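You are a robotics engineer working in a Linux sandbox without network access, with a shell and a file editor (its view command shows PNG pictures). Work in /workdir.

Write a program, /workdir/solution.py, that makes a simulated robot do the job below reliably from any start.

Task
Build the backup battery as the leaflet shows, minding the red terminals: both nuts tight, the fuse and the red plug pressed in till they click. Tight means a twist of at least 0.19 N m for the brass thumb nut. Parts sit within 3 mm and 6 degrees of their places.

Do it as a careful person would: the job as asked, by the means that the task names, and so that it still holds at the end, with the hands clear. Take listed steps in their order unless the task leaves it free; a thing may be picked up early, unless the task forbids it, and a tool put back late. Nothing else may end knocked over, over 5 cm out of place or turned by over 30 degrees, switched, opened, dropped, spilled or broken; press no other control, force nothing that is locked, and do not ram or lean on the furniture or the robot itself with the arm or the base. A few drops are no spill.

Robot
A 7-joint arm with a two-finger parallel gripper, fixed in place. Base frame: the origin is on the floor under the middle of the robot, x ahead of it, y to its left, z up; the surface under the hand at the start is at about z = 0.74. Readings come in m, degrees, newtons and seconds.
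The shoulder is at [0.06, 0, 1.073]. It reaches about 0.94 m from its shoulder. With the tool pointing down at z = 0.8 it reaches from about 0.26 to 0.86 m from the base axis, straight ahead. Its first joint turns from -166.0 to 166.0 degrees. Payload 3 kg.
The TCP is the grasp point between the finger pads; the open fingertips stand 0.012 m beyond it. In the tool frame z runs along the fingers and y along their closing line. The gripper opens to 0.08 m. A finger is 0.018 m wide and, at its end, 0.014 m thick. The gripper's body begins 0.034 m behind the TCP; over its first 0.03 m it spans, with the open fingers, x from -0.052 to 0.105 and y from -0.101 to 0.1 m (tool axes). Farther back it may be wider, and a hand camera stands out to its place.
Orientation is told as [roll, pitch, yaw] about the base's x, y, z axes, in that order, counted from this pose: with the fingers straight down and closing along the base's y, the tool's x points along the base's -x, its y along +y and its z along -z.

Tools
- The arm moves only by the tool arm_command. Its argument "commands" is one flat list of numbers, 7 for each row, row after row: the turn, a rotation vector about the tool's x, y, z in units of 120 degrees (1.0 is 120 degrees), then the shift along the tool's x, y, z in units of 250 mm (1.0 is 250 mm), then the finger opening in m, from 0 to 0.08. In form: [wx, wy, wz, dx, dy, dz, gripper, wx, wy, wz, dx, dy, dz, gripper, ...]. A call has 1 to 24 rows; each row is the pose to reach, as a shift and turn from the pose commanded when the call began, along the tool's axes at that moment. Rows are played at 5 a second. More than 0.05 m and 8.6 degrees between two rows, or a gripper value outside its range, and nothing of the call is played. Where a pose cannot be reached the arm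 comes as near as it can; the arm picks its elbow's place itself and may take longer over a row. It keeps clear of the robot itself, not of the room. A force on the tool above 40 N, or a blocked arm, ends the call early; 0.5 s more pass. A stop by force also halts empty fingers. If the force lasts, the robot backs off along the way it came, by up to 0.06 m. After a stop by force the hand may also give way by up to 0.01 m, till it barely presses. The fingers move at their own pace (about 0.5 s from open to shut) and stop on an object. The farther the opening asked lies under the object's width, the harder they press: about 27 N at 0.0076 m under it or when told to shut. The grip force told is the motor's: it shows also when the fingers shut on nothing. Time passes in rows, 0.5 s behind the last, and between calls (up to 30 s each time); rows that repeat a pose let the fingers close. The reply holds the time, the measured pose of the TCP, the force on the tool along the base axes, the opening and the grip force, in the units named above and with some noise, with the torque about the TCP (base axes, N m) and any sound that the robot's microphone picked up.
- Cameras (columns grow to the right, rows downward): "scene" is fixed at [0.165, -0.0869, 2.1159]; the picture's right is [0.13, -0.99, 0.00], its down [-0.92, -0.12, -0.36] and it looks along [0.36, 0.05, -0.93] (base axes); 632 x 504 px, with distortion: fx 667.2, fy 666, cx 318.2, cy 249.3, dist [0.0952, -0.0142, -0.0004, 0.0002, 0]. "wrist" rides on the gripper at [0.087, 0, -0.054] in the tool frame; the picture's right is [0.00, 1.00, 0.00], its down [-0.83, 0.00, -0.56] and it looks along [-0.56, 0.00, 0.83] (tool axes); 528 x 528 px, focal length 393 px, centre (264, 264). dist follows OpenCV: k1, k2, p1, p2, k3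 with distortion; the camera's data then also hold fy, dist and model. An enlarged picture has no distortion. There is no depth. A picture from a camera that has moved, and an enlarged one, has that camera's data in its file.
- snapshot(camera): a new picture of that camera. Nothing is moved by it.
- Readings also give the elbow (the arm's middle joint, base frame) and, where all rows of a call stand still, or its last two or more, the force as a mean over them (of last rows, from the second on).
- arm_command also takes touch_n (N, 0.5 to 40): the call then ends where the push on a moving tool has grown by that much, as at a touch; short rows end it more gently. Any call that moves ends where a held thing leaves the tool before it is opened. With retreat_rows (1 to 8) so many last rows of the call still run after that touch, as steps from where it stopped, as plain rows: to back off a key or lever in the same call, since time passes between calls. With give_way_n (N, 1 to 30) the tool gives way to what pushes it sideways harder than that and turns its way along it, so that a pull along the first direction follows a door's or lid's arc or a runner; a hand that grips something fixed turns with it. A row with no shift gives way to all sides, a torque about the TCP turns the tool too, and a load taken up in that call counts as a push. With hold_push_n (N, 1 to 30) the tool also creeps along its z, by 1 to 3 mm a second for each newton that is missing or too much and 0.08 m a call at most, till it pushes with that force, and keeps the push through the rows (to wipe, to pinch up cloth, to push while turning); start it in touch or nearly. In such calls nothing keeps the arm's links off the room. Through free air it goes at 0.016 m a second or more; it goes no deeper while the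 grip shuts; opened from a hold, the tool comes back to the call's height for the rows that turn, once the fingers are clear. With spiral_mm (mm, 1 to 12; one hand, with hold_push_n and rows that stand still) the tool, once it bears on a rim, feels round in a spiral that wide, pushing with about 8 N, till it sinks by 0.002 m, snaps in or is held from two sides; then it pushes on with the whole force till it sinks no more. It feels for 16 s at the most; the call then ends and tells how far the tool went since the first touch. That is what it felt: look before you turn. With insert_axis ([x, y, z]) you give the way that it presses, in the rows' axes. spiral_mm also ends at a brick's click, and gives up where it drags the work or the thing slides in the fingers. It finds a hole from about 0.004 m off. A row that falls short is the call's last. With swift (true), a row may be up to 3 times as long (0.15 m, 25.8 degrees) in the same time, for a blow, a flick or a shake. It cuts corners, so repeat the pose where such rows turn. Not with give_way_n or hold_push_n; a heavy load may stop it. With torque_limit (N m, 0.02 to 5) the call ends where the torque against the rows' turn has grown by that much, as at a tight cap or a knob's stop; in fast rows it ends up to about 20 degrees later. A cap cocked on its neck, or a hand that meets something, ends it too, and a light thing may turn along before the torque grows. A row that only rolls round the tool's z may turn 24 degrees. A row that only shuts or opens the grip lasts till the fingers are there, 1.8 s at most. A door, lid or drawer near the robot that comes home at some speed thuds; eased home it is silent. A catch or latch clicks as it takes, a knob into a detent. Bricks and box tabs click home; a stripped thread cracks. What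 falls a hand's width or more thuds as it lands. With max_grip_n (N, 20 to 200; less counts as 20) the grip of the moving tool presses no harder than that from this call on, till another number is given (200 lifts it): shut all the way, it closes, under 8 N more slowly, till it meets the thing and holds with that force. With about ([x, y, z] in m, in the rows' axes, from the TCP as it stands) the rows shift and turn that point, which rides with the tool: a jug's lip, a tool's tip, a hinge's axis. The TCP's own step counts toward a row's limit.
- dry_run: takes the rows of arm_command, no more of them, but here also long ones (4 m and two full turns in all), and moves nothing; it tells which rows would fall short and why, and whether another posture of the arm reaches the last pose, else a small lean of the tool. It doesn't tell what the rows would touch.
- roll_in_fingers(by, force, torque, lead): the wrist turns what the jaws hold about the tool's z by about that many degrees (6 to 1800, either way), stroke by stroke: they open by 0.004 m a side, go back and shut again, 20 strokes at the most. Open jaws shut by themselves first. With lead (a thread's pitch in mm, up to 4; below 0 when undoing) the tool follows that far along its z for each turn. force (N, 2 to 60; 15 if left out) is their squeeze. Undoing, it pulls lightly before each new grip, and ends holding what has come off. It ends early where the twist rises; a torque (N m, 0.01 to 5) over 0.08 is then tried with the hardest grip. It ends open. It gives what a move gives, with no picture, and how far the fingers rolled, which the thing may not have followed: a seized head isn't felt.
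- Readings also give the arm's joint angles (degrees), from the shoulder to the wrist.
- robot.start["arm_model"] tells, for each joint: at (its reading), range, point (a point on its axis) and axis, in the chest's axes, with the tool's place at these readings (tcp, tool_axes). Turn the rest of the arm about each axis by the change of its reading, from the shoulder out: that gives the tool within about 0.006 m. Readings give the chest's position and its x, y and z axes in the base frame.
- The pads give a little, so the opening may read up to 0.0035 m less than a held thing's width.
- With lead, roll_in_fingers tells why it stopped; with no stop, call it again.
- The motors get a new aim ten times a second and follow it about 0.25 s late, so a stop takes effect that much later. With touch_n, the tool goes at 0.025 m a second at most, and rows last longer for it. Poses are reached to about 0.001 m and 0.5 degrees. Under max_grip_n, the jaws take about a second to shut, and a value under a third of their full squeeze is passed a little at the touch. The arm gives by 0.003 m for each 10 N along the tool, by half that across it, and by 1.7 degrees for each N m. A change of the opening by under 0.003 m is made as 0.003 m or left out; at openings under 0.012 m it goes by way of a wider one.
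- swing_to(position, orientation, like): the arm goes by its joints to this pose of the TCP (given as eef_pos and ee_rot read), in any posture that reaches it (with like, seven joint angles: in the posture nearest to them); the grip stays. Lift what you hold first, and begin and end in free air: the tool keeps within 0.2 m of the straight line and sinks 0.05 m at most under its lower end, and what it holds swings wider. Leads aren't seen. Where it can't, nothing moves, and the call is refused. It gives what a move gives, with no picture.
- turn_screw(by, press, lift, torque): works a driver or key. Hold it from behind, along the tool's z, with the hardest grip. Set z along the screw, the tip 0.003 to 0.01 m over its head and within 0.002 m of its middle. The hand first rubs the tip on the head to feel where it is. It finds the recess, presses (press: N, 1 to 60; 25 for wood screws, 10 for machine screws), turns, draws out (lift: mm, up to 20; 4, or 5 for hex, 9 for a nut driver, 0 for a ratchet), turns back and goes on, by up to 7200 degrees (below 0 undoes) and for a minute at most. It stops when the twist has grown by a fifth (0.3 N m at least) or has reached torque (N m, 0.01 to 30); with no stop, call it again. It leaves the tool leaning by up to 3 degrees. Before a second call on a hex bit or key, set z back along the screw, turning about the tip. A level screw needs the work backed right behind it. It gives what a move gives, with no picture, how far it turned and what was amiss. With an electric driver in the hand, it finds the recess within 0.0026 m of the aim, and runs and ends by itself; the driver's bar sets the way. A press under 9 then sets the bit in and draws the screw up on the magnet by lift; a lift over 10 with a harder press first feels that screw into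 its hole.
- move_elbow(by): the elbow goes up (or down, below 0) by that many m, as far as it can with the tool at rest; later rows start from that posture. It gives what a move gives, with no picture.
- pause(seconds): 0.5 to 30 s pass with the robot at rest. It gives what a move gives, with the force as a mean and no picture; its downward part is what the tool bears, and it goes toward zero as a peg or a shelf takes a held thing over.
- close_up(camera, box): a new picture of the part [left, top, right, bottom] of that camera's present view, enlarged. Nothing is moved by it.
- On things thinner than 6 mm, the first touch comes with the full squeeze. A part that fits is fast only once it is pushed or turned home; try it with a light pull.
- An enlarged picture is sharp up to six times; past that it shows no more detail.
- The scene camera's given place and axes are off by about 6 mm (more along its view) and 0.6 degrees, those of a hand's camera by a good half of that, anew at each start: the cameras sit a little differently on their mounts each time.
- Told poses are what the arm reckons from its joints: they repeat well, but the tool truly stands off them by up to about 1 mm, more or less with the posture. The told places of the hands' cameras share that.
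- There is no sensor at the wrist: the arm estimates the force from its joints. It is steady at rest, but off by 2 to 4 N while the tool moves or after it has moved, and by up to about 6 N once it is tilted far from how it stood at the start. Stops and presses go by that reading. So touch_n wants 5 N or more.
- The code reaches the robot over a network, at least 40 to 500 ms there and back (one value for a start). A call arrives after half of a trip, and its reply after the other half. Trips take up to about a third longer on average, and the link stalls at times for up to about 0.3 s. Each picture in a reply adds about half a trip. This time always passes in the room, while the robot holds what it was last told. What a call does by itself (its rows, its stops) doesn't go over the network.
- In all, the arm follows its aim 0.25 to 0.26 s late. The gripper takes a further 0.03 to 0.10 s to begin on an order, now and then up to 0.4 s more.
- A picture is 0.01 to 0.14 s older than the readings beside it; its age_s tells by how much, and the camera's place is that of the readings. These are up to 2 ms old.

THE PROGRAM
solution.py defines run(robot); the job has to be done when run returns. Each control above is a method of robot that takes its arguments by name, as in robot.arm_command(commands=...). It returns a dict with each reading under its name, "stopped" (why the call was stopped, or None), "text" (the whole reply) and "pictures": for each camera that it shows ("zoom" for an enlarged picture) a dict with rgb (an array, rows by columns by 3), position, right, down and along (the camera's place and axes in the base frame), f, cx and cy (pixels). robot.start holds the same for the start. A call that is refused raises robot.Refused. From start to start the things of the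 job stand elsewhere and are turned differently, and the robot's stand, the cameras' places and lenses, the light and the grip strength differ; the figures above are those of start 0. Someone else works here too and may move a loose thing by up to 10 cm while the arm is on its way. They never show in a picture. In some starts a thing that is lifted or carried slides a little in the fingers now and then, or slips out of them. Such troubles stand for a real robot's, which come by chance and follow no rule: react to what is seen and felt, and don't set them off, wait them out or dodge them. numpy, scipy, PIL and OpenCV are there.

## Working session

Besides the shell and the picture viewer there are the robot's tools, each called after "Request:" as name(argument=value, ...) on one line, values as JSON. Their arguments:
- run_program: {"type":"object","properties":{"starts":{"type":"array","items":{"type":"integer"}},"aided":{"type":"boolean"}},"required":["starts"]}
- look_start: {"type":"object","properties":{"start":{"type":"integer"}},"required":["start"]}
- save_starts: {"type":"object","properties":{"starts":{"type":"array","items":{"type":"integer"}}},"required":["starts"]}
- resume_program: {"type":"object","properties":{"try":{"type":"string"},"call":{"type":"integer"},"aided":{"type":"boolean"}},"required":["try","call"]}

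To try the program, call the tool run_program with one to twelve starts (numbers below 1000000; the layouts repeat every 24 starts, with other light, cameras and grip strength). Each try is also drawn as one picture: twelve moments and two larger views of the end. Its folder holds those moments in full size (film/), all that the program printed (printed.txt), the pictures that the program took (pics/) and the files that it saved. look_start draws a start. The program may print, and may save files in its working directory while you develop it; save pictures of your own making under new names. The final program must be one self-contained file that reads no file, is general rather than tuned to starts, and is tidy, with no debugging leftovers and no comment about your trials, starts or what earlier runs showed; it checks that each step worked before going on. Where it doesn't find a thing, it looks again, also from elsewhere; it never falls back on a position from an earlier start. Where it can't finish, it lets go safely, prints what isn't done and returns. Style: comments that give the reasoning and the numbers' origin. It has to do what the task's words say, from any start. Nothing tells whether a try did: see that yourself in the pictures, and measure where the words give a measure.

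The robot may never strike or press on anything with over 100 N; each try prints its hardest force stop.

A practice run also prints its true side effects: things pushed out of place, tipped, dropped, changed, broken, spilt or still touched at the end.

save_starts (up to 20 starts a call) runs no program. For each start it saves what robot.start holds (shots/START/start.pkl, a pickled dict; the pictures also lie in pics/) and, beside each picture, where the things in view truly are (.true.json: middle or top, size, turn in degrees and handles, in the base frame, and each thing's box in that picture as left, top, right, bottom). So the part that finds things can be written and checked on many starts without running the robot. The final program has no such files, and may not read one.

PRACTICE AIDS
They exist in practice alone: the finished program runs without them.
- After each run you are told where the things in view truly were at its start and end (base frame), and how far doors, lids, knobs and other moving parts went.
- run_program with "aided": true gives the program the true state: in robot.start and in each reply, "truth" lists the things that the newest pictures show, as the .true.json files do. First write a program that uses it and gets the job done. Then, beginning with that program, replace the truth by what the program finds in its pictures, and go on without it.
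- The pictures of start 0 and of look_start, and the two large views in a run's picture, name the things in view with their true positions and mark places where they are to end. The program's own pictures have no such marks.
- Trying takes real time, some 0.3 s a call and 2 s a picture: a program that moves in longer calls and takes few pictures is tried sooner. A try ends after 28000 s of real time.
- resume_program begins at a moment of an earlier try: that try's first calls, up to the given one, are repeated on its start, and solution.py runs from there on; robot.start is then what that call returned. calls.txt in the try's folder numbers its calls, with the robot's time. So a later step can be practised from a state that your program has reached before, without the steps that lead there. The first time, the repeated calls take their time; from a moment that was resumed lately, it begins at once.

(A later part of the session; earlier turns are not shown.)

```bash
cd /workdir; cat src/j_job.py
```

```text
# ---------------------------------------------------------------- the job

class Job:
    TRIES = 14  # grips and setbacks for one part
    # Where a part is aimed at, try after try (mm): the seats leave 0.5 to 1 mm a side, and chamfers as much again.
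    AIMS = [(0, 0), (0, 0), (0.9, 0), (-0.9, 0), (0, 1.1), (0, -1.1)]

    def __init__(self, robot):
        self.arm = Arm(robot)
        self.bench = Bench(self.arm)
        self.planner = Planner(self.bench)
        self.done = 0  # the number of the last seat whose step is finished
        self.slid = np.zeros(3)  # how far the battery has been slid to make room
        self.goal = self.arm.T  # the tool pose at which a part is to be taken or left next

    # ---- taking and leaving

    def approach(self, part, grip):
        """Hover over the place where the part is to be gripped."""
        self.goal = part.T @ grip.poses[0]
        posture = Station(self.bench, part, part.T, grip).postures[0]
        self.arm.set_jaws(max(grip.widths[0] + 14 * MM, 0.05))
        self.bench.travel(pose(p=way_up(self.goal) * HOVER) @ self.goal, posture)

    def seize(self, part, grip):
        """Go down from the hovering place, with the jaws as wide as there is room for, and shut them."""
        arm, bench = self.arm, self.bench
        tool, width = part.T @ grip.poses[0], grip.widths[0]
        if np.isinf(Station(bench, part, part.T, grip, room=0.5 * MM).costs[0]) or gap(arm.T, tool)[1] > 20:
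            raise Setback(f"the {part.name} lies otherwise than it seemed")
        way = way_up(tool)
        openings = [ajar(width) + extra * MM for extra in (0, 3, 6, 10)]
        gaps = [clearance(tool, hand(o), bench.things, way * HOVER, 3 * MM)[0] for o in openings]
        arm.set_jaws(max(o for o, g in zip(openings, gaps) if g >= gaps[0] - 0.1 * MM))
        bench.go(pose(p=way * 0.04) @ tool)
        if part not in bench.trusted and not bench.outlined(part, bench.look(part.corners, wide=False)):
            bench.trusted.append(part)
            bench.go(pose(p=way * HOVER) @ tool)
            raise Setback(f"the {part.name} seems to have been moved")
        if not (arm.feel(pose(p=way * 0.006) @ tool) and arm.feel(tool)):
            arm.move(pose(p=way * HOVER) @ tool)
            raise Setback(f"the fingers met something on the way to the {part.name}")
        if min(finger.lift for finger in fingers(tool, width)) < 0.9 * MM:  # a thin part: bear on the table
            arm.move(shift(z=-1.8 * MM) @ tool)
        arm.roll([0] * 2, [min(arm.asked, ajar(width - 2 * MM))] * 2)  # with little run-up the pads meet it gently
        arm.set_jaws(0)
        if not max(0.5 * MM, 0.5 * width - 2 * MM) < arm.opening < width + 2 * MM:
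            self.unhand(max(width, arm.opening))
            raise Setback(f"the grip on the {part.name} failed")
        return tool

    def unhand(self, width):
        arm = self.arm
        arm.set_jaws(ajar(width))
        tool, way = arm.aim, way_up(arm.aim)
        arm.feel(pose(p=way * 0.025) @ tool)
        self.bench.go(pose(p=way * HOVER) @ tool)

    def take(self, part, grip):
        arm, bench = self.arm, self.bench
        self.approach(part, grip)
        bench.inspect(part)
        tool = self.seize(part, grip)
        bench.hold(part, inv(grip.poses[0]), min(grip.widths[0], arm.opening + 2 * MM))
        arm.feel(shift(z=0.02) @ tool)
        bench.check_hold()
        bench.go(pose(p=way_up(tool) * HOVER) @ tool)
        bench.sight_load(bench.look(bench.load().corners, wide=False))

    def slide(self, grip, way):
        """Slide the battery over the table by one of its pillars."""
        arm, bench, frame = self.arm, self.bench, self.bench.built[0]
        self.approach(frame, grip)
        views = bench.look()
        bench.check_around(views[0])
        bench.sight_battery(views)
        bench.trusted.append(frame)
        tool = self.seize(frame, grip)
        done = arm.feel(shift(*way) @ tool, force=25)
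        gone = (arm.T - tool)[:3, 3] * (1, 1, 0)
        bench.shift_battery(shift(*gone) @ frame.T)
        self.slid += gone
        self.unhand(grip.widths[0])
        bench.sight_battery(bench.look())
        if not done:
            raise Setback("the battery met something while it was slid")

    def slide_back(self):
        """Nothing may end over 5 cm out of its place; 4 cm leave some for what the nuts' strokes drag."""
        for share in (1, 0.7, 1, 0.7):
            grip = np.linalg.norm(self.slid) > 0.04 and self.planner.slide_grip(-share * self.slid)
            try:
                if grip:
                    self.slide(grip, -share * self.slid)
            except Setback as setback:
                print(f"the battery: {setback}")

    def let_go(self):
        self.bench.check_hold()
        part = self.bench.release()
        self.unhand(self.bench.width)
        return part

    def carry_to(self, station):
        """Bring the load over the station and see that, as it is held by then, the hand has room there."""
        bench = self.bench
        self.goal = station.T @ inv(bench.in_hand)
        bench.travel(shift(z=station.rise) @ self.goal, station.postures[0])
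        views = bench.look(np.vstack([bench.load().corners, bench.held.at(station.T).corners]))
        bench.sight_load(views)
        bench.check_around(views[0])
        if not self.planner.recheck(station):
            raise Setback(f"the {bench.held.name} has shifted in the fingers")
        return views

    def put_down(self, station):
        self.carry_to(station)
        tool = station.T @ inv(self.bench.in_hand)
        self.bench.go(shift(z=0.035) @ tool)
        if self.arm.feel(shift(z=0.004) @ tool):
            self.arm.feel(tool)
        self.let_go()

    # ---- putting a part in

    def insert(self, station):
        """Lower the load into its seat and let go. Returns the part, or None if it won't go in."""
        arm, bench, seat, stop = self.arm, self.bench, station.seat, station.stop

        def goal(up, x=0.0, y=0.0):
            return nearest_twin(seat.name, seat_pose(seat, bench.built) @ shift(x, y, up), station.T)

        def tool(*place):
            return goal(*place) @ inv(bench.in_hand)

        def lower(*places):
            """Tells whether the tool came within 2.5 mm of the last place's height."""
            arm.feel(*(tool(*place) for place in places))
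            bench.check_hold()
            return (arm.T - tool(*places[-1]))[2, 3] < 2.5 * MM

        def sight():
            views = bench.look(np.vstack([bench.load().corners, bench.held.at(goal(seat.gate)).corners]))
            bench.sight_load(views)
            bench.sight_battery(views, seat.on)

        if bench.sight_battery(self.carry_to(station), seat.on) < 0.2:
            bench.recover(bench.built[0])
            raise Setback("the battery isn't where it was")
        past = (PILLAR_TOP - FLOOR - 10) * MM
        by_pillar = [(past + 0.06, seat.aside), (past, seat.aside), (past - 0.03, seat.aside / 3)]
        arm.snapped = False
        if lower(*by_pillar * bool(seat.aside), (seat.gate + 0.012,)):
            for x, y in np.array(self.AIMS) * MM:
                sight()
                for _ in range(4):  # the arm lands better after a move than it corrects at rest
                    lower((seat.gate + 0.005, x, y))
                    lower((seat.gate + 0.0015, x, y))
                    if np.linalg.norm((bench.load().T - goal(0, x, y))[:2, 3]) < 0.3 * MM:
                        break
                if (lower((max(seat.gate - 0.005, stop), x, y))
                        and (seat.gate < 0.02 or lower((stop + 0.005,))) and lower((stop,))):
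                    if seat.gate < 0.02:  # a small part may have swivelled in the fingers instead of going in
                        bench.sight_load(bench.look(bench.load().corners, wide=False))
                    if self.sits(bench.load(), seat, stop):
                        part = self.let_go()
                        part.T = shift(z=seat.stop - stop) @ part.T
                        return part
                bench.go(shift(z=max(0, (goal(seat.gate + 0.008) - bench.load().T)[2, 3])) @ arm.T)
        bench.go(shift(z=(goal(station.rise + stop) - bench.load().T)[2, 3]) @ arm.T)

    def sits(self, part, seat, stop=0.0):
        """Whether the part is in its seat, or at most stop over it, well within the task's 3 mm and 6 degrees."""
        local = inv(seat_pose(seat, self.bench.built)) @ part.T
        skew = angle_between(local[:3, 2], UP) if part.name == "nut" else gap(np.eye(4), nearest_twin(part.name, local, np.eye(4)))[1]
        x, y, z = apply(local, part.shape.centre) - apply(nearest_twin(part.name, np.eye(4), local), part.shape.centre)
        return np.hypot(x, y) < 2.8 * MM and -3 * MM < z < stop + 2.8 * MM and skew < 5

    def verify(self, part, seat, stop=0.0):
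        """See that the part sits, from where the hand is or else from other sides."""
        bench, views, left = self.bench, [], part.T
        for attempt in range(3):
            if attempt:
                bench.vantage(part.middle, 0.22, views)
            views = bench.look(part.corners)
            part.T = left
            edges = adjust([part], views, bench.things, (2, 1), (2, 2, 2, 1.5, 1.5, 2))
            bench.sight_battery(views, seat.on)
            edges = adjust([part], views, bench.things, (1, 0.5), (1, 1, 1, 1, 1, 1))
            bench.paint(views, part)
            orient(part, views)
            if edges > 0.4 and bench.shows(part, views)[0] > 0.1 and self.sits(part, seat, stop):
                part.T = nearest_twin(part.name, part.T, seat_pose(seat, bench.built))
                return True
        part.T = left
        return False

    def place(self, seat):
        """Get a part into the seat, by way of the table where no one grip does for both ends of the way."""
        bench, planner = self.bench, self.planner
        station, regrip, asides = None, False, [7, -7, 0]
        for _ in range(self.TRIES):
            try:
                if not bench.held:
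                    parts = [part for part in bench.named(seat.name) if part not in bench.built]
                    if not parts and not asides:
                        break
                    if not parts:
                        views = bench.sweep(asides.pop())
                        bench.paint(views)
                        bench.take_stock(views)
                        continue
                    plan = planner.plan(parts, seat)
                    if not plan:
                        self.slide(*planner.make_room(parts, seat))
                        continue
                    part, grip, station = plan
                    self.take(part, grip)
                    regrip = False
                regrip |= bench.load_edges < 0.3  # there is no telling how it is held
                station = not regrip and station and planner.recheck(station) or planner.replan(seat, regrip)
                if not station.seat:
                    self.put_down(station)
                    continue
                part = self.insert(station)
                regrip = True
                if not part:
                    raise Setback("it won't go in")
                if not self.verify(part, station.seat, seat.stop):
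                    bench.recover(part)
                    raise Setback("it doesn't sit right")
                if station.seat is seat:
                    bench.built.append(part)
                    return part
            except Setback as setback:
                print(f"{seat.label}: {setback}")
                bench.mishaps.append(self.goal)
                station = None
        raise Setback(f"{seat.label} isn't in its place")

    # ---- making a part fast

    def hover_over(self, part, turns, height):
        """Go over the part with the tool upright, where it can roll through the turns (degrees from
        the frame's y to the closing line) at this height over the part's foot. Returns the tool's axes at 0."""
        bench, kin = self.bench, self.arm.kin
        choices = []
        for half in (0, 180):
            R = rz(heading(bench.built[0].T[:3, 0]) + half) @ DOWN
            tools = np.array([pose(rz(a) @ R, part.T[:3, 3] + (height + up) * UP) for up in (0.04, 0) for a in turns])
            q = kin.postures(tools[0])[0][0]
            postures, reached = kin.solve(tools, q)
            room = min(clearance(tools, hand(0.03), bench.obstacles(*bench.built)).min(), bench.arm_room(postures).min())
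            if reached.all() and room > 2 * MM:
                choices.append((min(kin.room(postures).min(), 30) + room / MM - np.abs(q - self.arm.q).max() / 30, R, q))
        if not choices:
            raise Setback(f"the hand can't stand upright over the {part.name}")
        _, R, q = max(choices, key=lambda choice: choice[0])
        bench.travel(pose(rz(turns[0]) @ R, part.T[:3, 3] + (height + 0.04) * UP), q)
        return R

    def screw(self, nut, seat):
        """Run the nut down and tighten it. The strokes keep within 35 degrees of the frame's y, where the
        fingers clear the sockets, and their tips stay 8 mm over the nut's foot, above the terminals' caps."""
        arm, bench = self.arm, self.bench
        free, high, low = 30 * MM, (8 + TIP) * MM, (3 + TIP) * MM

        def tool(angle, height):
            return pose(rz(angle) @ R, nut.T[:3, 3] + height * UP)

        def sight():
            """Follow the nut, and the battery that the strokes drag along. Returns the way left to go."""
            views, before = bench.look(nut.corners, wide=False), nut.T
            if adjust([nut], views, bench.things, (3, 1.5, 0.8, 0.5), (0.5, 0.5, 0.01, 1.5, 1.5, 3)) < 0.35:
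                nut.T = before
                raise Setback("the nut can't be made out")
            after, nut.T = nut.T, before
            bench.shift_battery(shift(*(after - before)[:2, 3]) @ bench.built[0].T)
            nut.T = after
            return (nut.T - seat_pose(seat, bench.built))[2, 3]

        arm.set_jaws(free)
        R = self.hover_over(nut, (35, -35), high)
        bench.sight_battery(bench.look(nut.corners))
        left, stalls = sight(), 0
        if not (arm.feel(tool(35, high + 0.012)) and arm.feel(tool(35, high))):
            raise Setback("the fingers met something on the way to the nut")
        while left > 0.6 * MM:
            for _ in range(min(6, int(left / MM / LEAD * 360 / 70) + 1)):
                # Rows of 23 degrees, and a rest at each end because the arm lags behind the jaws.
                bench.go(tool(35, high))
                if stalls:  # the thread hasn't caught: bear on it with some 5 N
                    arm.set_jaws(0)
                    arm.move(tool(35, high - 1.5 * MM))
                if not arm.roll([0, 0, 23, 46, 70, 70, 70, 70, 46, 23, 0], [0] * 7 + [free] * 4):
                    raise Setback(f"a stroke was stopped: {arm.state['stopped']}")
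                nut.T = shift(z=-LEAD * MM * 70 / 360) @ nut.T
            before, left = left, sight()
            stalls = stalls + 1 if before - left < 0.35 * MM else 0
            if stalls and left < 1.6 * MM:
                break
            if stalls > 2:
                raise Setback("the nut doesn't run down")
        # The pads hold best with the whole knurl between them; that low, they have to keep to the side
        # away from the cap. The twist is felt to about 0.1 N m only, so it has to pass 0.22 N m in four of
        # five strokes, and each of them goes on while the pads slip, which they do at about 0.3 N m.
        start, tight = 30 * (seat.T[0, 3] < 0), []
        while sum(tight[-5:]) < 4:
            if len(tight) == 32:
                raise Setback("the nut doesn't get tight")
            bench.go(tool(start, high))
            if len(tight) % 4 == 0:
                sight()
            arm.feel(tool(start, low))
            arm.set_jaws(0)
            tight.append(not arm.roll(range(5, 31, 5), torque_limit=0.22))
            if tight[-1]:
                arm.roll(np.linspace(0, gap(arm.T, tool(start - 30, low))[1], 5)[1:])
            arm.set_jaws(free)
        arm.feel(shift(z=0.025) @ arm.aim)

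    def press(self, part):
        """Press with the shut fingertips, 1.5 mm (5 N) more at a time, till the catch is heard. Catches take
        25 N at the most, so one that has borne 31 N in silence was home already."""
        arm = self.arm
        top = part.shape.corners[:, 2].max() + TIP * MM
        arm.set_jaws(0)
        tool = pose(self.hover_over(part, (0,), top), part.T[:3, 3] + top * UP)
        arm.feel(shift(z=0.012) @ tool)
        arm.feel(shift(z=0.003) @ tool)
        unloaded = arm.state["wrist_force"][2]
        for depth in np.arange(0, 20, 1.5) * MM:
            if not arm.move(shift(z=-depth) @ tool) or arm.snapped or arm.state["wrist_force"][2] - unloaded > 31:
                break
        part.T = shift(z=(arm.T - tool)[2, 3]) @ part.T
        self.bench.go(shift(z=0.05) @ tool)
        arm.set_jaws(0.05)

    def fasten(self, part, seat):
        for _ in range(3):
            try:
                if part.name == "nut":
                    self.screw(part, seat)
                elif not self.arm.snapped:
                    self.press(part)
                if self.verify(part, seat):
                    return
                self.arm.snapped = False
            except Setback as setback:
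                print(f"{seat.label}: {setback}")
                self.arm.set_jaws(0.032)
                self.arm.move(shift(z=0.04) @ self.arm.T)
        raise Setback(f"{seat.label} isn't fast")

    # ---- from first to last

    def build(self):
        self.bench.survey()
        for seat in SEATS[self.done + 1:]:
            part = self.place(seat)
            if seat.stop:
                self.fasten(part, seat)
            self.done += 1
            self.slide_back()

    def withdraw(self):
        """Put down what is still held, if need be by lowering it till it touches, and take the hand away."""
        arm, bench = self.arm, self.bench
        if bench.held:
            try:
                self.put_down(self.planner.replan(SEATS[self.done + 1], regrip=True))
            except Setback:
                if bench.held:
                    arm.feel(shift(z=-bench.load().lift) @ arm.T)
                    self.let_go()
        arm.move(*bench.loft(arm.T, arm.q, 0.28)[:2])


def run(robot):
    job = Job(robot)
    for stage in (job.build, job.withdraw):
        try:
            stage()
        except Setback as setback:
            print(f"Given up: {setback}.")
    missing = [seat.label for seat in SEATS[job.done + 1:]]
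    print(f"Not done: {', '.join(missing)}." if missing else "The battery is built.")
```

```bash
cd /workdir; cat src/h_bench.py
```

```text
# ---------------------------------------------------------------- what stands where

class Bench:
    """The things on the table, kept up to date from the hand camera, and the ways between them."""

    def __init__(self, arm):
        self.arm, self.optics, self.rng = arm, Optics(), np.random.default_rng(0)
        self.things = []  # all but the held one
        self.built = []  # those of them that make up the battery so far, the frame first
        self.held = self.in_hand = None
        self.width = 0.0  # of the held part between the pads
        self.load_edges = 1.0  # the share of its edges that were last found
        self.trusted = []  # things that seemed gone since the last grip, but were found in their places
        self.mishaps = []  # the tool poses that were aimed at when something went amiss
        pictures = arm.robot.start["pictures"]
        self.lens = View(pictures["wrist"], self.optics)
        self.camera = inv(arm.T) @ self.lens.told
        # The fixed camera is aimed at the work, so it tells in which direction to look.
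        eye, along = (np.array(pictures["scene"][key], float) for key in ("position", "along"))
        self.ahead = pose(rz(heading(eye + along * (TABLE - eye[2]) / along[2])))
        self.places = apply(self.ahead, np.stack(np.meshgrid(
            np.arange(0.15, 1.1, 0.007), np.arange(-0.7, 0.7, 0.007), [TABLE], indexing="ij"), -1)[:, :, 0])
        self.margin = None  # how far inside the table's edge the places lie

    def named(self, name):
        return [thing for thing in self.things if thing.name == name]

    def obstacles(self, *ignored):
        return [TABLE_TOP] + [thing for thing in self.things if thing not in ignored]

    def distance_to(self, thing):
        """From each of the places to the thing's footprint."""
        sides = ConvexHull(thing.corners[:, :2]).equations
        return (self.places[..., :2] @ sides[:, :2].T + sides[:, 2]).max(-1)

    def load(self):
        return self.held.at(self.arm.T @ self.in_hand)

    def carried(self):
        return hand(self.arm.opening) + ([self.held.at(self.in_hand)] if self.held else [])

    def arm_room(self, postures):
        """For each posture, the least gap that the wrist and the forearm leave."""
        _, points, axes = self.arm.kin.forward(postures)
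        y, gaps = axes[:, 5], []
        for link, z in ((WRIST, axes[:, 6]), (FOREARM, axes[:, 4])):
            poses = pose(np.stack([np.cross(y, z), y, z], -1), points[:, 5])
            gaps.append(clearance(poses, [Thing("arm", link, np.eye(4))], self.obstacles()))
        return np.minimum(*gaps)

    # ---- getting about

    def loft(self, T, q, floor):
        """The way up from T till nothing hangs lower than floor over the table: straight up as far as
        the arm reaches, then drawn in toward the robot. Returns two poses and the last one's posture."""
        rise = max(0, TABLE + floor - min(apply(T, thing.corners)[:, 2].min() for thing in self.carried()))
        straight = pose(p=np.linspace(rise, 0, 12)[:, None] * UP) @ T
        drawn = pose(p=rise * UP - np.arange(0, 0.3, 0.02)[:, None] * unit(T[:3, 3] * (1, 1, 0))) @ T
        first = straight[self.arm.kin.solve(straight, q)[1].argmax()]
        postures, reached = self.arm.kin.solve(drawn, q, relax=0.2)
        return first, drawn[reached.argmax()], postures[reached.argmax()]

    def clear_between(self, *poses):
        poses = np.array(poses)
        return clearance(poses[:-1], self.carried(), self.obstacles(), np.diff(poses[:, :3, 3], axis=0)).min() > 0

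    def travel(self, T, q):
        """Up, across by the joints, and down to T: as low as leaves 25 mm of room all the way."""
        arm = self.arm
        distance, angle = gap(arm.T, T)
        if distance < 0.06 and angle < 15 and np.abs(arm.q - q).max() < 40 and self.clear_between(arm.T, T):
            return self.go(T)
        for floor, detour in ((0.13, 0), (0.19, 0), (0.25, 0), (0.25, 0.1), (0.3, 0.15)):
            (a0, a1, qa), (b0, b1, qb) = self.loft(arm.T, arm.q, floor), self.loft(T, q, floor)
            stops = [(b1, qb)]
            if detour:
                half = arm.kin.forward((qa + qb) / 2)[0][0]
                half[:3, 3] = unit(half[:3, 3] * (1, 1, 0)) * (0.62 - detour) + UP * max(a1[2, 3], b1[2, 3])
                postures, reached = arm.kin.solve(half, (qa + qb) / 2)
                stops = [(half, postures[0])] * int(reached[0]) + stops
            corners = [qa] + [posture for _, posture in stops]
            way = np.concatenate([np.linspace(*leg, 30) for leg in itertools.pairwise(corners)])
            room = min(clearance(arm.kin.forward(way)[0], self.carried(), self.obstacles()).min(), self.arm_room(way).min())
            if room < 25 * MM or not self.clear_between(b1, b0, T):
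                continue
            if gap(arm.T, a1)[0] > 5 * MM:
                self.go(a0, a1)
            swung = all(arm.swing(*stop) for stop in stops)
            self.check_hold()
            if swung:
                return self.go(b0, T)
        raise Setback("no free way")

    def go(self, *goals):
        done = self.arm.move(*goals)
        self.check_hold()
        if not done:
            raise Setback(f"stopped on the way: {self.arm.state['stopped']}")
        if np.greater(gap(self.arm.T, goals[-1]), (0.01, 5)).any():
            raise Setback("the arm fell short")

    def check_hold(self):
        """Fingers that have closed up have lost their part. It is looked for once it lies still."""
        if self.held and self.arm.opening < max(0.5 * MM, 0.3 * self.width):
            part = self.release()
            part.T = shift(z=-part.lift) @ part.T
            self.arm.set_jaws(0.06)
            self.recover(part)
            raise Setback(f"the {part.name} slipped out of the fingers")

    def hold(self, part, in_hand, width):
        self.things.remove(part)
        self.held, self.in_hand, self.width, self.load_edges = part, in_hand, width, 1.0
        self.trusted, part.views = [], []

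    def release(self):
        """Count the held part among the things on the table again."""
        part, part.T = self.held, self.arm.T @ self.in_hand
        self.things.append(part)
        self.held, self.arm.tip = None, np.zeros(3)
        return part

    # ---- taking pictures

    def look(self, *details, wide=True):
        """A picture from where the hand is, and enlarged ones round each of the sets of points."""
        T, robot, side = self.arm.T, self.arm.robot, self.lens.size[0]
        cover = fingers(T, self.arm.opening) + ([self.load()] if self.held else [])
        pictures = [robot.snapshot(camera="wrist")["pictures"]["wrist"]] if wide else []
        for points in details:
            uv = self.lens.pixels(apply(inv(T @ self.camera @ self.optics.mount), points)).clip(0, side)
            size = np.clip(np.ptp(uv, axis=0).max() * 1.1 + 30, side / 5, side)
            corner = np.clip((uv.min(0) + uv.max(0) - size) / 2, 0, side - size)
            if size < 0.8 * side or not pictures:
                box = np.r_[corner, corner + size].clip(0, side).tolist()
                pictures.append(robot.close_up(camera="wrist", box=box)["pictures"]["zoom"])
        return [View(picture, self.optics, cover) for picture in pictures]

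    def in_sight(self, things, tools, load):
        """For each tool pose, the share of the things' surface that is in the picture and not behind the load."""
        cameras = tools @ self.camera
        points = np.vstack([apply(thing.T, thing.shape.patches[0][::6]) for thing in things])
        rays = points - cameras[:, None, :3, 3]
        seen = self.lens.inside(self.lens.pixels(rays @ cameras[:, :3, :3]))
        i, j = np.nonzero(seen)
        seen[i, j] = load.shape.cast(apply(inv(load.T), cameras[i, :3, 3]), rays[i, j] @ load.T[:3, :3])[0] > 1
        return seen.mean(1)

    def vantage(self, point, distance, views=(), lowest=0.0):
        """Go where the camera has the point in plain sight, from another side than the views had."""
        R = np.array([rz(yaw) @ ry(lean) @ DOWN for yaw in range(0, 360, 20) for lean in (-12, 4, 20)] * 2)
        sight = self.camera[:3, :3] @ unit((0, -0.15, 1))  # above the picture's middle, clear of the fingers
        ranges = np.repeat((distance, distance + 0.07), len(R) // 2)
        eyes = point - R @ sight * ranges[:, None]
        poses = pose(R, eyes - R @ self.camera[:3, 3])
        q, usable = self.arm.kin.postures(poses)
        usable &= np.minimum(clearance(poses, self.carried(), self.obstacles()), self.arm_room(q)) > 28 * MM
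        usable &= poses[:, 2, 3] > TABLE + lowest
        if not usable.any():
            raise Setback("no place to look from")
        others = [thing for thing in self.things if np.linalg.norm(thing.middle - point) > 15 * MM]
        cost = np.abs(q - self.arm.q).max(1) / 200 + 10 * ranges + 1000 * ~usable
        for k in np.nonzero(usable)[0]:
            cost[k] += 4 * hidden(point + 12 * MM * DIRECTIONS[:100:8], eyes[k], others).mean()
            cost[k] -= min([angle_between(eyes[k] - point, view.eye - point) for view in views] + [50]) / 25
        self.travel(poses[cost.argmin()], q[cost.argmin()])

    def sweep(self, aside=0):
        """Pictures of the whole working area, on two arcs well above the leaflet's top (1 m)."""
        views = []
        for radius, height, lean, order in ((0.5, 1.17, 14, 1), (0.68, 1.14, 8, -1)):
            for azimuth in range(-40, 41, 20)[::order]:
                T = self.ahead @ pose(rz(azimuth + aside)) @ pose(ry(lean) @ DOWN, (radius, 0, height))
                q, reached = self.arm.kin.postures(T)
                if reached[0]:
                    self.travel(T, q[0])
                    views += self.look()
        return views

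    # ---- finding things

    def paint(self, views, *ignored):
        for view in views:
            view.paint(thing for thing in self.things if thing not in ignored)

    def locate(self, thing, views, lead, rests, guesses=(), spreads=(3, 2, 1.2)):
        """Give the thing the best pose near the lead. Returns how well the colours (-1 to 1) and the
        edges (0 to 1) bear that out. The views have to be painted without it."""
        def fit(T):
            trial = thing.at(T)
            edges = settle(trial, views, [other for other in self.things if other is not thing], rests, spreads)
            score, area = (a[0] for a in agreement(thing.shape, trial.T[None], views))
            return edges * score, score / (area + 1e-9), edges, trial.T

        poses = list(guesses)
        for T in search(thing.shape, views, lead, self.rng, rests):
            if len(poses) < 4 and all(np.greater(gap(T, other), (0.02, 40)).any() for other in poses):
                poses.append(T)
        _, colours, edges, thing.T = max(map(fit, poses), key=lambda result: result[0])
        if orient(thing, views):
            _, colours, edges, thing.T = fit(thing.T)
        return colours, edges

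    def seek(self, thing, views, rests):
        """Look for the thing anywhere on the table or on the battery. The views have to be painted."""
        ceiling = (0.4 * self.margin).clip(0, 0.06)  # higher up, the room would show past the table's edge
        if self.built:
            ceiling[self.distance_to(self.built[0]) < 0.01] = 0.2
        if thing.name == "battery":  # nobody moves it by more than 10 cm
            ceiling[self.distance_to(self.built[0]) > 0.1] = 0
        heights = np.arange(0.007, ceiling.max(), 0.014)
        grid, finds = self.places[:, :, None] + heights[:, None] * UP, []
        best = list(leads(thing.shape, views, grid, heights < ceiling[..., None]))
        for lead in best[:6] + best[:2] * 4:  # the search goes by chance, so the best leads get more tries
            thing.views = nearest_views(views, lead, 4)
            colours, edges = self.locate(thing, thing.views, lead, rests)
            if colours > 0.2 and edges > 0.25:
                finds.append((colours * edges, thing.T, thing.views))
                if colours > 0.45 and edges > 0.38:
                    break
        if finds:
            _, thing.T, thing.views = max(finds, key=lambda find: find[0])
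            for view in views:
                view.add(thing)
        return bool(finds)

    def gather(self, views, *names):
        for name in names:
            thing = Thing(name, SHAPES[name], np.eye(4))
            if self.seek(thing, views, RESTS[name]):
                self.things.append(thing)

    def survey(self):
        """Find everything. Large things come first, so that their pixels can't pass for small ones."""
        views = []
        for aside in (0, 10, -10):
            views += self.sweep(aside)
            self.optics.white = white_of(views)
            leaflets = find_leaflet(views)
            self.things = list(leaflets)
            self.paint(views)
            self.margin = table_margin(views, self.places)
            self.gather(views, "frame")
            self.built = self.named("frame")
            if self.built and leaflets:
                break
        if not self.built:
            raise Setback("the frame is nowhere to be seen")
        close = []
        for _ in range(5):
            self.vantage(self.built[0].middle, 0.3, close, lowest=0.22)
            close += self.look()
        views += close
        self.calibrate(self.built, views)
        self.things[:len(leaflets)] = find_leaflet(views) or leaflets
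        self.paint(views)
        self.gather(views, *["cell"] * 4)
        self.calibrate([thing for thing in self.things if thing.T[2, 2] > 0.99], views)
        # The dividers hide each other and their rack, so all four are looked for as one.
        pieces = [Thing("divider", SHAPES["divider"], T) for T in RACK_SLOTS] + [Thing("rack", SHAPES["rack"], np.eye(4))]
        whole = Thing("rack", joined(pieces, np.eye(4)), np.eye(4))
        if self.seek(whole, views, STANDING):
            for piece in pieces:
                piece.T, piece.views = whole.T @ piece.T, list(whole.views)
            self.things += pieces
        self.take_stock(views)

    def take_stock(self, views):
        """Look in the painted views for whatever isn't accounted for."""
        for name, count in STOCK.items():
            self.gather(views, *[name] * (count - len(self.named(name))))

    def calibrate(self, things, views):
        """Fit the camera's mount: only with the right one do the things stand still from all sides."""
        for thing in things:
            thing.T = rested(thing, STANDING)[0]
        adjust(things, views, self.things, (4, 2.5, 1.5, 1, 0.7), ON_TABLE, calibrate=True)
        self.paint(views)
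        for thing in things:
            orient(thing, views)

    # ---- keeping up to date

    def shows(self, thing, views):
        """How well the painted views' colours bear the thing out (-1 to 1), and the share of it that they see."""
        score, area = (a[0] for a in agreement(thing.shape, thing.T[None], views, rivals=0))
        return score / (area + 1e-9), area / np.median(thing.shape.patches[2].sum(1))

    def outlined(self, thing, views):
        """Whether the thing's edges are where they should be; they show even where glare washes its colour out."""
        others = [other for other in self.things if other is not thing]
        return adjust([thing.at(thing.T)], views, others, (1.5, 1), (1, 1, 1, 1, 1, 1)) > 0.35

    def recover(self, thing):
        """Find a thing that isn't where it was: look round its old place, then everywhere."""
        sought = self.built if thing in self.built else [thing]
        if thing in self.built:
            thing = Thing("battery", joined(self.built, self.built[0].T), self.built[0].T)
        old, views = thing.T, []
        for everywhere in (False, True):
            if everywhere:
                views = self.sweep()
            else:
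                for _ in range(3):
                    self.vantage(apply(old, thing.shape.centre), 0.36, views, lowest=0.2)
                    views += self.look()
            self.paint(views, *sought)
            if self.seek(thing, views, RESTS.get(thing.name, STANDING)):
                if thing.name == "battery":
                    self.shift_battery(thing.T)
                return
        if thing.name != "battery":
            self.things.remove(thing)
        raise Setback(f"a {thing.name} is nowhere to be seen")

    def shift_battery(self, T):
        change = T @ inv(self.built[0].T)
        for thing in self.built:
            thing.T = change @ thing.T

    @contextmanager
    def supposing(self, way):
        """For planning: the battery as if it had been slid along the way."""
        T = self.built[0].T
        self.shift_battery(shift(*way) @ T)
        yield
        self.shift_battery(T)

    def check_around(self, view, *ignored):
        """Someone may have moved things: whatever the view should show and doesn't is looked for."""
        self.paint([view])
        for thing in self.things:
            if thing.name != "leaflet" and thing not in self.built[1:] + self.trusted + list(ignored):
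                (colours, seen), old = self.shows(thing, [view]), thing.middle
                if seen > 0.4 and colours < 0 and not self.outlined(thing, [view]):
                    self.trusted.append(thing)
                    self.recover(thing)
                    raise Setback(f"a {thing.name} lies {np.linalg.norm(thing.middle - old):.3f} m from where it was")

    def inspect(self, part):
        """Fit a loose part closely from where the hand hovers."""
        views, old = self.look(part.corners), part.T
        self.check_around(views[0], part)
        self.paint(views + part.views, part)
        edges = settle(part, views, self.things, RESTS[part.name], (4, 2, 1))
        if edges < 0.5 and self.shows(part, views)[0] < 0.15:
            part.T = old
            self.recover(part)
            raise Setback(f"the {part.name} isn't where it was")
        part.views = views + (part.views[:3] if gap(old, part.T)[0] < 4 * MM else [])
        self.locate(part, part.views, part.middle, RESTS[part.name], [part.T], (2, 1.2, 0.7))
        part.T = nearest_twin(part.name, part.T, old)

    def sight_load(self, views):
        """Fit the held part in the fingers. The pads square it up, but it may slide and swivel on them:
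        unless it shows as well as before and in the same place, it is sought from other poses too."""
        T, load = self.arm.T, views[0].cover[2]

        def fit(start, *coarse):
            trial = load.at(start)
            if coarse:
                adjust([trial], views, self.things, coarse, (1.5, 8, 2, 5, 0.8, 5), T[:3, :3])
            return adjust([trial], views, self.things, (1.5, 0.8, 0.5), (1, 2, 1.5, 1.5, 0.6, 1.5), T[:3, :3]), trial.T

        for view in views:
            view.cover.remove(load)
        self.paint(views)
        edges, found = fit(load.T)
        if edges < 0.93 * self.load_edges or gap(found, load.T)[0] > 1.5 * MM:
            fits = [fit(shift(z=-drop * MM) @ load.T) for drop in range(3, 19, 3)] + [fit(load.T, 3, 2)]
            fits += [fit(start, 3, 2) for start in search_held(load, views, T, self.rng)[:3]]
            best = max(fits, key=lambda result: result[0])
            if best[0] > 1.06 * edges:
                edges, found = best
        self.load_edges, load.T = edges, found if edges > 0.3 else load.T
        self.in_hand = inv(T) @ load.T
        self.arm.tip = self.in_hand[:3, 3]
        for view in views:
            view.cover.append(load)

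    def sight_battery(self, views, closely=()):
        """Fit all that is built as one piece, then the parts with these numbers by themselves. The slack
        in height and tilt takes up the arm's own error in this posture, so that the fit is true as seen
        from the hand. Only where the edges don't bear out a small shift is a larger one tried."""
        frame, flat = self.built[0], rested(self.built[0], STANDING)[0]
        fits = []
        for spreads, slack in (((1.5, 0.8, 0.5), (0.1, 0.1, 0.4, 1, 1, 0.6)), ((5, 3, 1.5, 0.8, 0.5), ON_TABLE)):
            self.shift_battery(flat)
            fits.append((adjust(self.built, views, self.things, spreads, slack), frame.T))
            if fits[0][0] > 0.42:
                break
        edges, T = fits[-1] if fits[-1][0] > max(1.2 * fits[0][0], 0.35) else fits[0]
        self.shift_battery(T if edges > 0.2 else flat)
        for k in set(closely) - {0}:
            adjust([self.built[k]], views, self.things, (1, 0.6, 0.4), (0.3, 0.3, 0.7, 0.6, 0.6, 0.3))
        return edges
```

```bash
cd /workdir; cat src/i_plan.py src/g_arm.py
```

```text
# ---------------------------------------------------------------- the leaflet's steps

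class Seat:
    """Where a part belongs: its pose in the frame's axes (mm), and the earlier parts that it fits to
    (0 is the frame, 1 the first cell put in, and so on). At the height gate over the seat it first meets
    them; at the height stop it comes to rest, if it has to be screwed or pressed from there. aside is
    how far it keeps off a pillar till it is past that pillar's top."""

    def __init__(self, label, name, place, on, gate, stop=0, spin=0, aside=0):
        self.label, self.name, self.on, self.T = label, name, on, pose(rz(spin), np.array(place) * MM)
        self.gate, self.stop, self.aside = gate * MM, stop * MM, aside * MM

    def turned(self, spin):
        seat = copy.copy(self)
        seat.T = self.T @ pose(rz(spin))
        return seat


CELL_GATE, DIVIDER_GATE = 42.5 - FLOOR, FLOOR + 88 - RIB_TOP
LINK_Z, LID_Z, LINK_GATE = FLOOR + DISC_TOP, PILLAR_TOP + LID_TOP, POST_TOP - DISC_TOP
SEATS = [
    Seat("the frame", "frame", (0, 0, 0), (), 0),
    # Cells 1 and 3 have their red terminals at the back, then cells 2 and 4 have them in front.
    Seat("cell 1", "cell", (-1.5 * PITCH, 0, FLOOR), (0,), CELL_GATE, aside=2.5),
    Seat("cell 3", "cell", (0.5 * PITCH, 0, FLOOR), (0,), CELL_GATE),
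    Seat("cell 2", "cell", (-0.5 * PITCH, 0, FLOOR), (0,), CELL_GATE, spin=180),
    Seat("cell 4", "cell", (1.5 * PITCH, 0, FLOOR), (0,), CELL_GATE, spin=180, aside=1.8),
    Seat("the left divider", "divider", (-PITCH, 0, RIB_TOP), (1, 3), DIVIDER_GATE),
    Seat("the middle divider", "divider", (0, 0, RIB_TOP), (3, 2), DIVIDER_GATE),
    Seat("the right divider", "divider", (PITCH, 0, RIB_TOP), (2, 4), DIVIDER_GATE),
    Seat("the rear link", "link", (0, POST_Y, LINK_Z), (3, 2), LINK_GATE),
    Seat("the left front link", "link", (-PITCH, -POST_Y, LINK_Z), (1, 3), LINK_GATE),
    Seat("the right front link", "link", (PITCH, -POST_Y, LINK_Z), (2, 4), LINK_GATE),
    Seat("the lid", "lid", (0, 0, PILLAR_TOP), (0,), STUD_TOP - PILLAR_TOP),
    Seat("the left nut", "nut", (-STUD_X, 0, LID_Z), (0,), STUD_TOP - LID_Z, stop=6),
    Seat("the right nut", "nut", (STUD_X, 0, LID_Z), (0,), STUD_TOP - LID_Z, stop=6),
    Seat("the fuse", "fuse", (-SOCKET_X, 0, PILLAR_TOP + FUSE_SEAT - BLADE), (11,), BLADE, stop=6.5),
    Seat("the plug", "plug", (SOCKET_X, 0, PILLAR_TOP + PLUG_SEAT - PIN), (11,), PIN, stop=1.5),
]


def seat_pose(seat, built):
    """The seat as the parts that it fits to now stand."""
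    poses = [built[k].T @ inv(SEATS[k].T) @ seat.T for k in seat.on]
    T = between(poses[0], poses[-1], 0.5)
    return pose(tipping(T[:3, 2], UP) @ T[:3, :3], T[:3, 3])


# ---------------------------------------------------------------- choosing grips

HOVER = 0.09  # from this far over a grip the hand camera has the part in the middle of its picture
PUT_DOWN = {  # the ways that a part stays put on the bare table
    "cell": [np.eye(3), ry(90), ry(-90), rx(90), rx(-90)], "link": [np.eye(3), rx(90), rx(-90)],
    "nut": [np.eye(3), rx(90)], "lid": [rx(28)], "divider": [ry(90), ry(-90)],
    "fuse": [ry(90), ry(-90)], "plug": [ry(108), ry(-108)]}


ROOM_ON_HOLDER = Shape([block("table", 0, 0, 70, 44, 0, 20)])


def ajar(width):
    """The least opening that frees a part; under 12 mm the jaws would go by way of a wider one."""
    return max(width + 5 * MM, 13 * MM)


def way_up(tools):
    """The way out of a grip: as near to straight up as the pads' faces allow."""
    return unit(UP - tools[..., 2:3, 1] * tools[..., :3, 1])


class Station:
    """A pose of a part, what each grip costs there (inf where it won't do), and the arm's postures.
    If it is in a seat, stop is how far over its final place."""

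    def __init__(self, bench, part, T, grips, seat=None, stop=0.0, room=1 * MM):
        self.T, self.seat, self.stop = T, seat, stop
        self.rise = HOVER
        if seat:  # so far over all that is built that a part which has slid in the fingers still clears it
            top = max(thing.corners[:, 2].max() for thing in bench.built)
            self.rise = top + 28 * MM - part.at(T).corners[:, 2].min()
        tools, kin = T @ grips.poses, bench.arm.kin
        self.costs, self.postures = np.full(len(tools), np.inf), np.zeros((len(tools), 7))
        gaps, ways = np.zeros(len(tools)), way_up(tools) * self.rise
        usable = (tools[:, 2, 2] < -0.15) & (np.abs(tools[:, 2, 1]) < 0.65)
        if seat or angle_between(T[2, :3], part.T[2, :3]) > 30:
            usable &= grips.costs < Grips.SKEW
        for width in np.unique(grips.widths):
            k = np.nonzero(usable & (grips.widths == width))[0]
            k = k[clearance(tools[k], hand(ajar(width)), [TABLE_TOP, part.at(T)], ways[k], 2 * MM) > room - 1 * MM]
            gaps[k] = clearance(tools[k], hand(ajar(width)), bench.obstacles(part), ways[k], 7 * MM)
        k = np.nonzero(gaps > room)[0]
        if len(k):
            low, reached = kin.postures(tools[k])
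            high, lifted = kin.solve(pose(p=ways[k]) @ tools[k], low, steps=20)
            # The robot picks its elbow's place itself, so the links are given 8 mm more room than the hand.
            gaps[k] = np.minimum(gaps[k], np.minimum(bench.arm_room(low), bench.arm_room(high)) - 8 * MM)
            lean = np.degrees(np.arccos(-tools[k, 2, 2].clip(-1)))
            cramped = (20 - np.minimum(kin.room(low), kin.room(high))).clip(0) / 14
            cost = (lean / 45) ** 2 + 2 * (1 - gaps[k] / (7 * MM)) ** 2 + 2 * cramped ** 2
            # One mishap may be chance; after more of them at much the same tool pose, others are preferred.
            cost += 2.5 * np.maximum(0, sum(alike(tools[k], mishap) for mishap in bench.mishaps) - 1)
            if seat:  # the camera has to see the battery past the load, and sees little if it is level with it
                over = shift(z=seat.gate - stop + 0.01)
                share = bench.in_sight([bench.built[n] for n in seat.on], over @ tools[k], part.at(over @ T))
                cost += np.where(share > 0.04, 12 * (1 - share / 0.2).clip(0), np.inf)
                cost += 2 * (tools[k, 2, :3] @ bench.camera[:3, 3] < 20 * MM) + 100 * (stop - seat.stop)
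            self.costs[k], self.postures[k] = np.where(reached & lifted & (gaps[k] > room), cost, np.inf), high


class Planner:
    REGRIP, DEAD_END = 4, 100  # the costs of putting a part down: to take it anew, or with no way on

    def __init__(self, bench):
        self.bench, self.grips = bench, {name: grips_on(name) for name in FACES}

    def goals(self, part, seat, grips):
        """A divider that is a third in its gap or more slides down the rest by itself."""
        T = seat_pose(seat, self.bench.built)
        return [Station(self.bench, part, T @ shift(z=stop) @ twin, grips, seat, stop) for twin in TWINS[part.name]
                for stop in ((0, 0.025, 0.048) if part.name == "divider" else (seat.stop,))]

    def layovers(self, part, seat, grips):
        """Stations on the two barest handy spots of the table, and where the hand can lean farther: for the
        flat parts on top of the wooden holder, and for the round-pinned plug in its socket, turned any way."""
        bench = self.bench
        places, radius = bench.places, np.linalg.norm(bench.places[..., :2], axis=2)
        free = np.min([bench.margin.clip(None, 0.15)] + [bench.distance_to(t) for t in bench.things if t is not part], 0)
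        merit = free - 0.3 * np.abs(radius - 0.52) - 0.06 * np.linalg.norm(places - bench.built[0].middle, axis=2)
        spots, stations = [], []
        for _ in range(2):
            spots.append(shift(*places.reshape(-1, 3)[merit.argmax()]))
            merit[np.linalg.norm(places - spots[-1][:3, 3], axis=2) < 0.15] = -1
        for holder in bench.named("holder") * (part.name in ("fuse", "divider")):
            top = upright(holder.T) @ shift(z=holder.shape.size[2])
            if clearance(top @ shift(z=0.003), [Thing("air", ROOM_ON_HOLDER, np.eye(4))], bench.obstacles(part))[0] > 0:
                spots.append(top)
        for spot, (k, rest) in itertools.product(spots, enumerate(PUT_DOWN[part.name])):
            if k == 0 or angle_between(rest[2], part.T[2, :3]) < 100:
                R = np.array([spot[:3, :3] @ rz(yaw) @ rest for yaw in range(0, 360, 45)])
                poses = laid(part.shape, R, np.tile(spot[:2, 3], (8, 1)), spot[2, 3] - TABLE)
                stations += [Station(bench, part, T, grips) for T in poses]
        for other in [seat.turned(spin) for spin in range(30, 360, 30) if spin != 180 and part.name == "plug"]:
            stations.append(Station(bench, part, seat_pose(other, bench.built) @ shift(z=4 * MM), grips, other, 4 * MM))
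        return stations

    def onward(self, stations, grips):
        """For each station and grip, the cost of the cheapest chain of grips from there to the seat."""
        left = np.array([0 if station.seat in SEATS else self.DEAD_END for station in stations])
        costs = np.array([station.costs for station in stations])
        for _ in range(3):
            arriving = (costs + left[:, None]).min(0) + grips.costs
            left = np.minimum(left, (costs + arriving).min(1) + self.REGRIP)
        return costs + left[:, None]

    def plan(self, parts, seat):
        """Which of the parts to take, with which grip, and the station to take it to. Plain ways
        are tried first, then ways by the table, then skew grips on one part after the other.
        Empty if there is no way."""
        usual, best = self.grips[seat.name], (self.DEAD_END,)
        ways = [(part, usual, False) for part in parts] + [(part, usual, True) for part in parts]
        goals = self.goals(parts[0], seat, usual)
        for part, grips, by_table in ways + [(part, usual + skew_grips(part), True) for part in parts]:
            if by_table and best[0] < (2 * self.REGRIP if grips is usual else self.DEAD_END):
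                continue
            start = Station(self.bench, part, part.T, grips).costs + grips.costs
            if np.isinf(start.min()):
                continue
            stations = goals if grips is usual else self.goals(part, seat, grips)
            stations = stations + (self.layovers(part, seat, grips) if by_table else [])
            totals = start + self.onward(stations, grips)
            s, g = np.unravel_index(totals.argmin(), totals.shape)
            if totals[s, g] < best[0]:
                best = totals[s, g], part, grips.only(g), stations[s]
        return best[1:]

    def slide_grip(self, way):
        """The grip by which the battery can be slid along the way, if there is one and the way is free."""
        bench, grips = self.bench, pillar_grips()
        frame, others = bench.built[0], bench.obstacles(*bench.built)[1:]
        on_table = bench.margin.flat[np.linalg.norm(bench.places - frame.T[:3, 3] - way, axis=2).argmin()] > 0.12
        if not on_table or clearance(shift(*unit(way) * 0.004), bench.built, others, way)[0] < 3 * MM:
            return None
        costs = grips.costs + Station(bench, frame, frame.T, grips).costs
        costs[clearance(frame.T @ grips.poses, hand(0.08), others, way) < 5 * MM] = np.inf
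        costs[clearance(frame.T @ grips.poses, hand(0.067), bench.built) < 0] = np.inf  # the pads would meet the lid
        with bench.supposing(way):
            costs += Station(bench, frame, frame.T, grips).costs
        return grips.only(costs.argmin()) if np.isfinite(costs.min()) else None

    def make_room(self, parts, seat):
        """The shortest slide of the battery after which one of the parts can be put in: its grip and its way."""
        toward_robot = -unit(self.bench.built[0].middle * (1, 1, 0))
        for distance, angle in itertools.product((0.035, 0.07, 0.11), sorted(range(-150, 181, 30), key=abs)):
            way = distance * rz(angle) @ toward_robot
            grip = self.slide_grip(way)
            with self.bench.supposing(way):
                if grip and self.plan(parts, seat):
                    return grip, way
        raise Setback(f"no grip on a {seat.name} will do")

    def recheck(self, station):
        """The station as it is for the grip that the hand now has on its load; None if that won't do there."""
        bench = self.bench
        grip = Grips(inv(bench.in_hand), [bench.width], [0])
        station = Station(bench, bench.held, station.T, grip, station.seat, station.stop, room=0)
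        return station if np.isfinite(station.costs[0]) else None

    def replan(self, seat, regrip):
        """The best station for the load as it is now held; with regrip, one on the table."""
        bench = self.bench
        grips = Grips(inv(bench.in_hand), [bench.width], [self.REGRIP]) + self.grips[seat.name]
        stations = self.goals(bench.held, seat, grips) + self.layovers(bench.load(), seat, grips)
        totals = self.onward(stations, grips)[:, 0] + [np.inf if regrip and s.seat else 0 for s in stations]
        station = self.recheck(stations[totals.argmin()])
        if np.isinf(totals.min()) or not station:
            raise Setback(f"there is no place for the {seat.name} as it is held")
        return station


# ---------------------------------------------------------------- moving the arm

class Setback(Exception):
    """Something went amiss that a new look and a new try may mend."""


class Arm:
    GUARD = 10  # N: clear of the 2 to 6 N by which the force is misjudged in motion

    def __init__(self, robot):
        self.robot, self.state, self.kin = robot, robot.start, Kinematics(robot.start)
        self.aim, self.asked = self.T, min(self.opening, 0.08)  # the pose and the opening last commanded
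        self.tip = np.zeros(3)  # the point, in the tool's axes, whose place matters most
        self.snapped = False  # whether a catch has been heard to snap

    @property
    def T(self):
        return pose(Rotation.from_euler("xyz", self.state["ee_rot"], degrees=True).as_matrix() @ DOWN,
                    self.state["eef_pos"])

    @property
    def q(self):
        return np.array(self.state["joint angles"], float)

    @property
    def opening(self):
        return float(self.state["opening"])

    def call(self, control, aim, **arguments):
        """Work one of the robot's controls. Tells whether it ran through without a stop."""
        try:
            self.state = getattr(self.robot, control)(**arguments)
        except self.robot.Refused as refusal:
            raise Setback(f"{control} was refused: {refusal}") from None
        self.aim = self.T if self.state["stopped"] else aim
        self.snapped |= any(word in str(self.state.get("heard")) for word in ("snap", "click"))
        return not self.state["stopped"]

    def play(self, origin, poses, jaws=None, **options):
        """One row for each pose, with an opening if given; origin stands for the pose last commanded."""
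        jaws = [self.asked] * len(poses) if jaws is None else jaws
        for first in range(0, len(poses), 24):
            local, openings = inv(origin) @ np.array(poses[first:first + 24]), jaws[first:first + 24]
            rows = np.column_stack([np.degrees(rotvec_of(local[:, :3, :3])) / 120, local[:, :3, 3] / 0.25, openings])
            origin, self.asked = origin @ local[-1], openings[-1]
            if not self.call("arm_command", origin, commands=rows.ravel().tolist(), **options):
                return False
        return True

    def roll(self, angles, jaws=None, **options):
        """Rows that only turn about the tool's z, by these angles from where it is."""
        return self.play(self.aim, [self.aim @ pose(rz(angle)) for angle in angles], jaws, **options)

    def move(self, *goals, step=0.03, **options):
        """Straight from goal to goal, at step (m) a row. The arm stays up to 1 mm off its aim, partly
        by chance and partly for good, so each move takes out 0.6 of what the last one left at the tip."""
        distance, angle = gap(self.aim, self.T)
        origin = self.T
        if distance < 3 * MM and angle < 0.6:
            origin = shift(*0.6 * (apply(self.T, self.tip) - apply(self.aim, self.tip))) @ self.aim
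        poses = [origin]
        for goal in goals:
            start = poses[-1]
            distance, angle = gap(start, goal)
            n = int(max(distance / step, angle / 7)) + 1
            poses += [between(start, goal, (k + 1) / n) for k in range(n)]
        return self.play(origin, poses[1:], **options)

    def feel(self, *goals, force=GUARD):
        """Like move, but slowly, and ending at a touch."""
        return self.move(*goals, step=0.01, touch_n=force)

    def swing(self, T, q):
        """Go by the joints to posture q; where the robot declines, lead the tool the same way by rows."""
        angles = Rotation.from_matrix(T[:3, :3] @ DOWN).as_euler("xyz", degrees=True)
        try:
            return self.call("swing_to", T, position=T[:3, 3].tolist(), orientation=angles.tolist(), like=q.tolist())
        except Setback:
            return self.move(*self.kin.forward(np.linspace(self.q, q, 12))[0][1:-1], T) and gap(self.T, T)[0] < 0.01

    def set_jaws(self, opening):
        self.roll([0] * 3, [min(opening, 0.08)] * 3)
```

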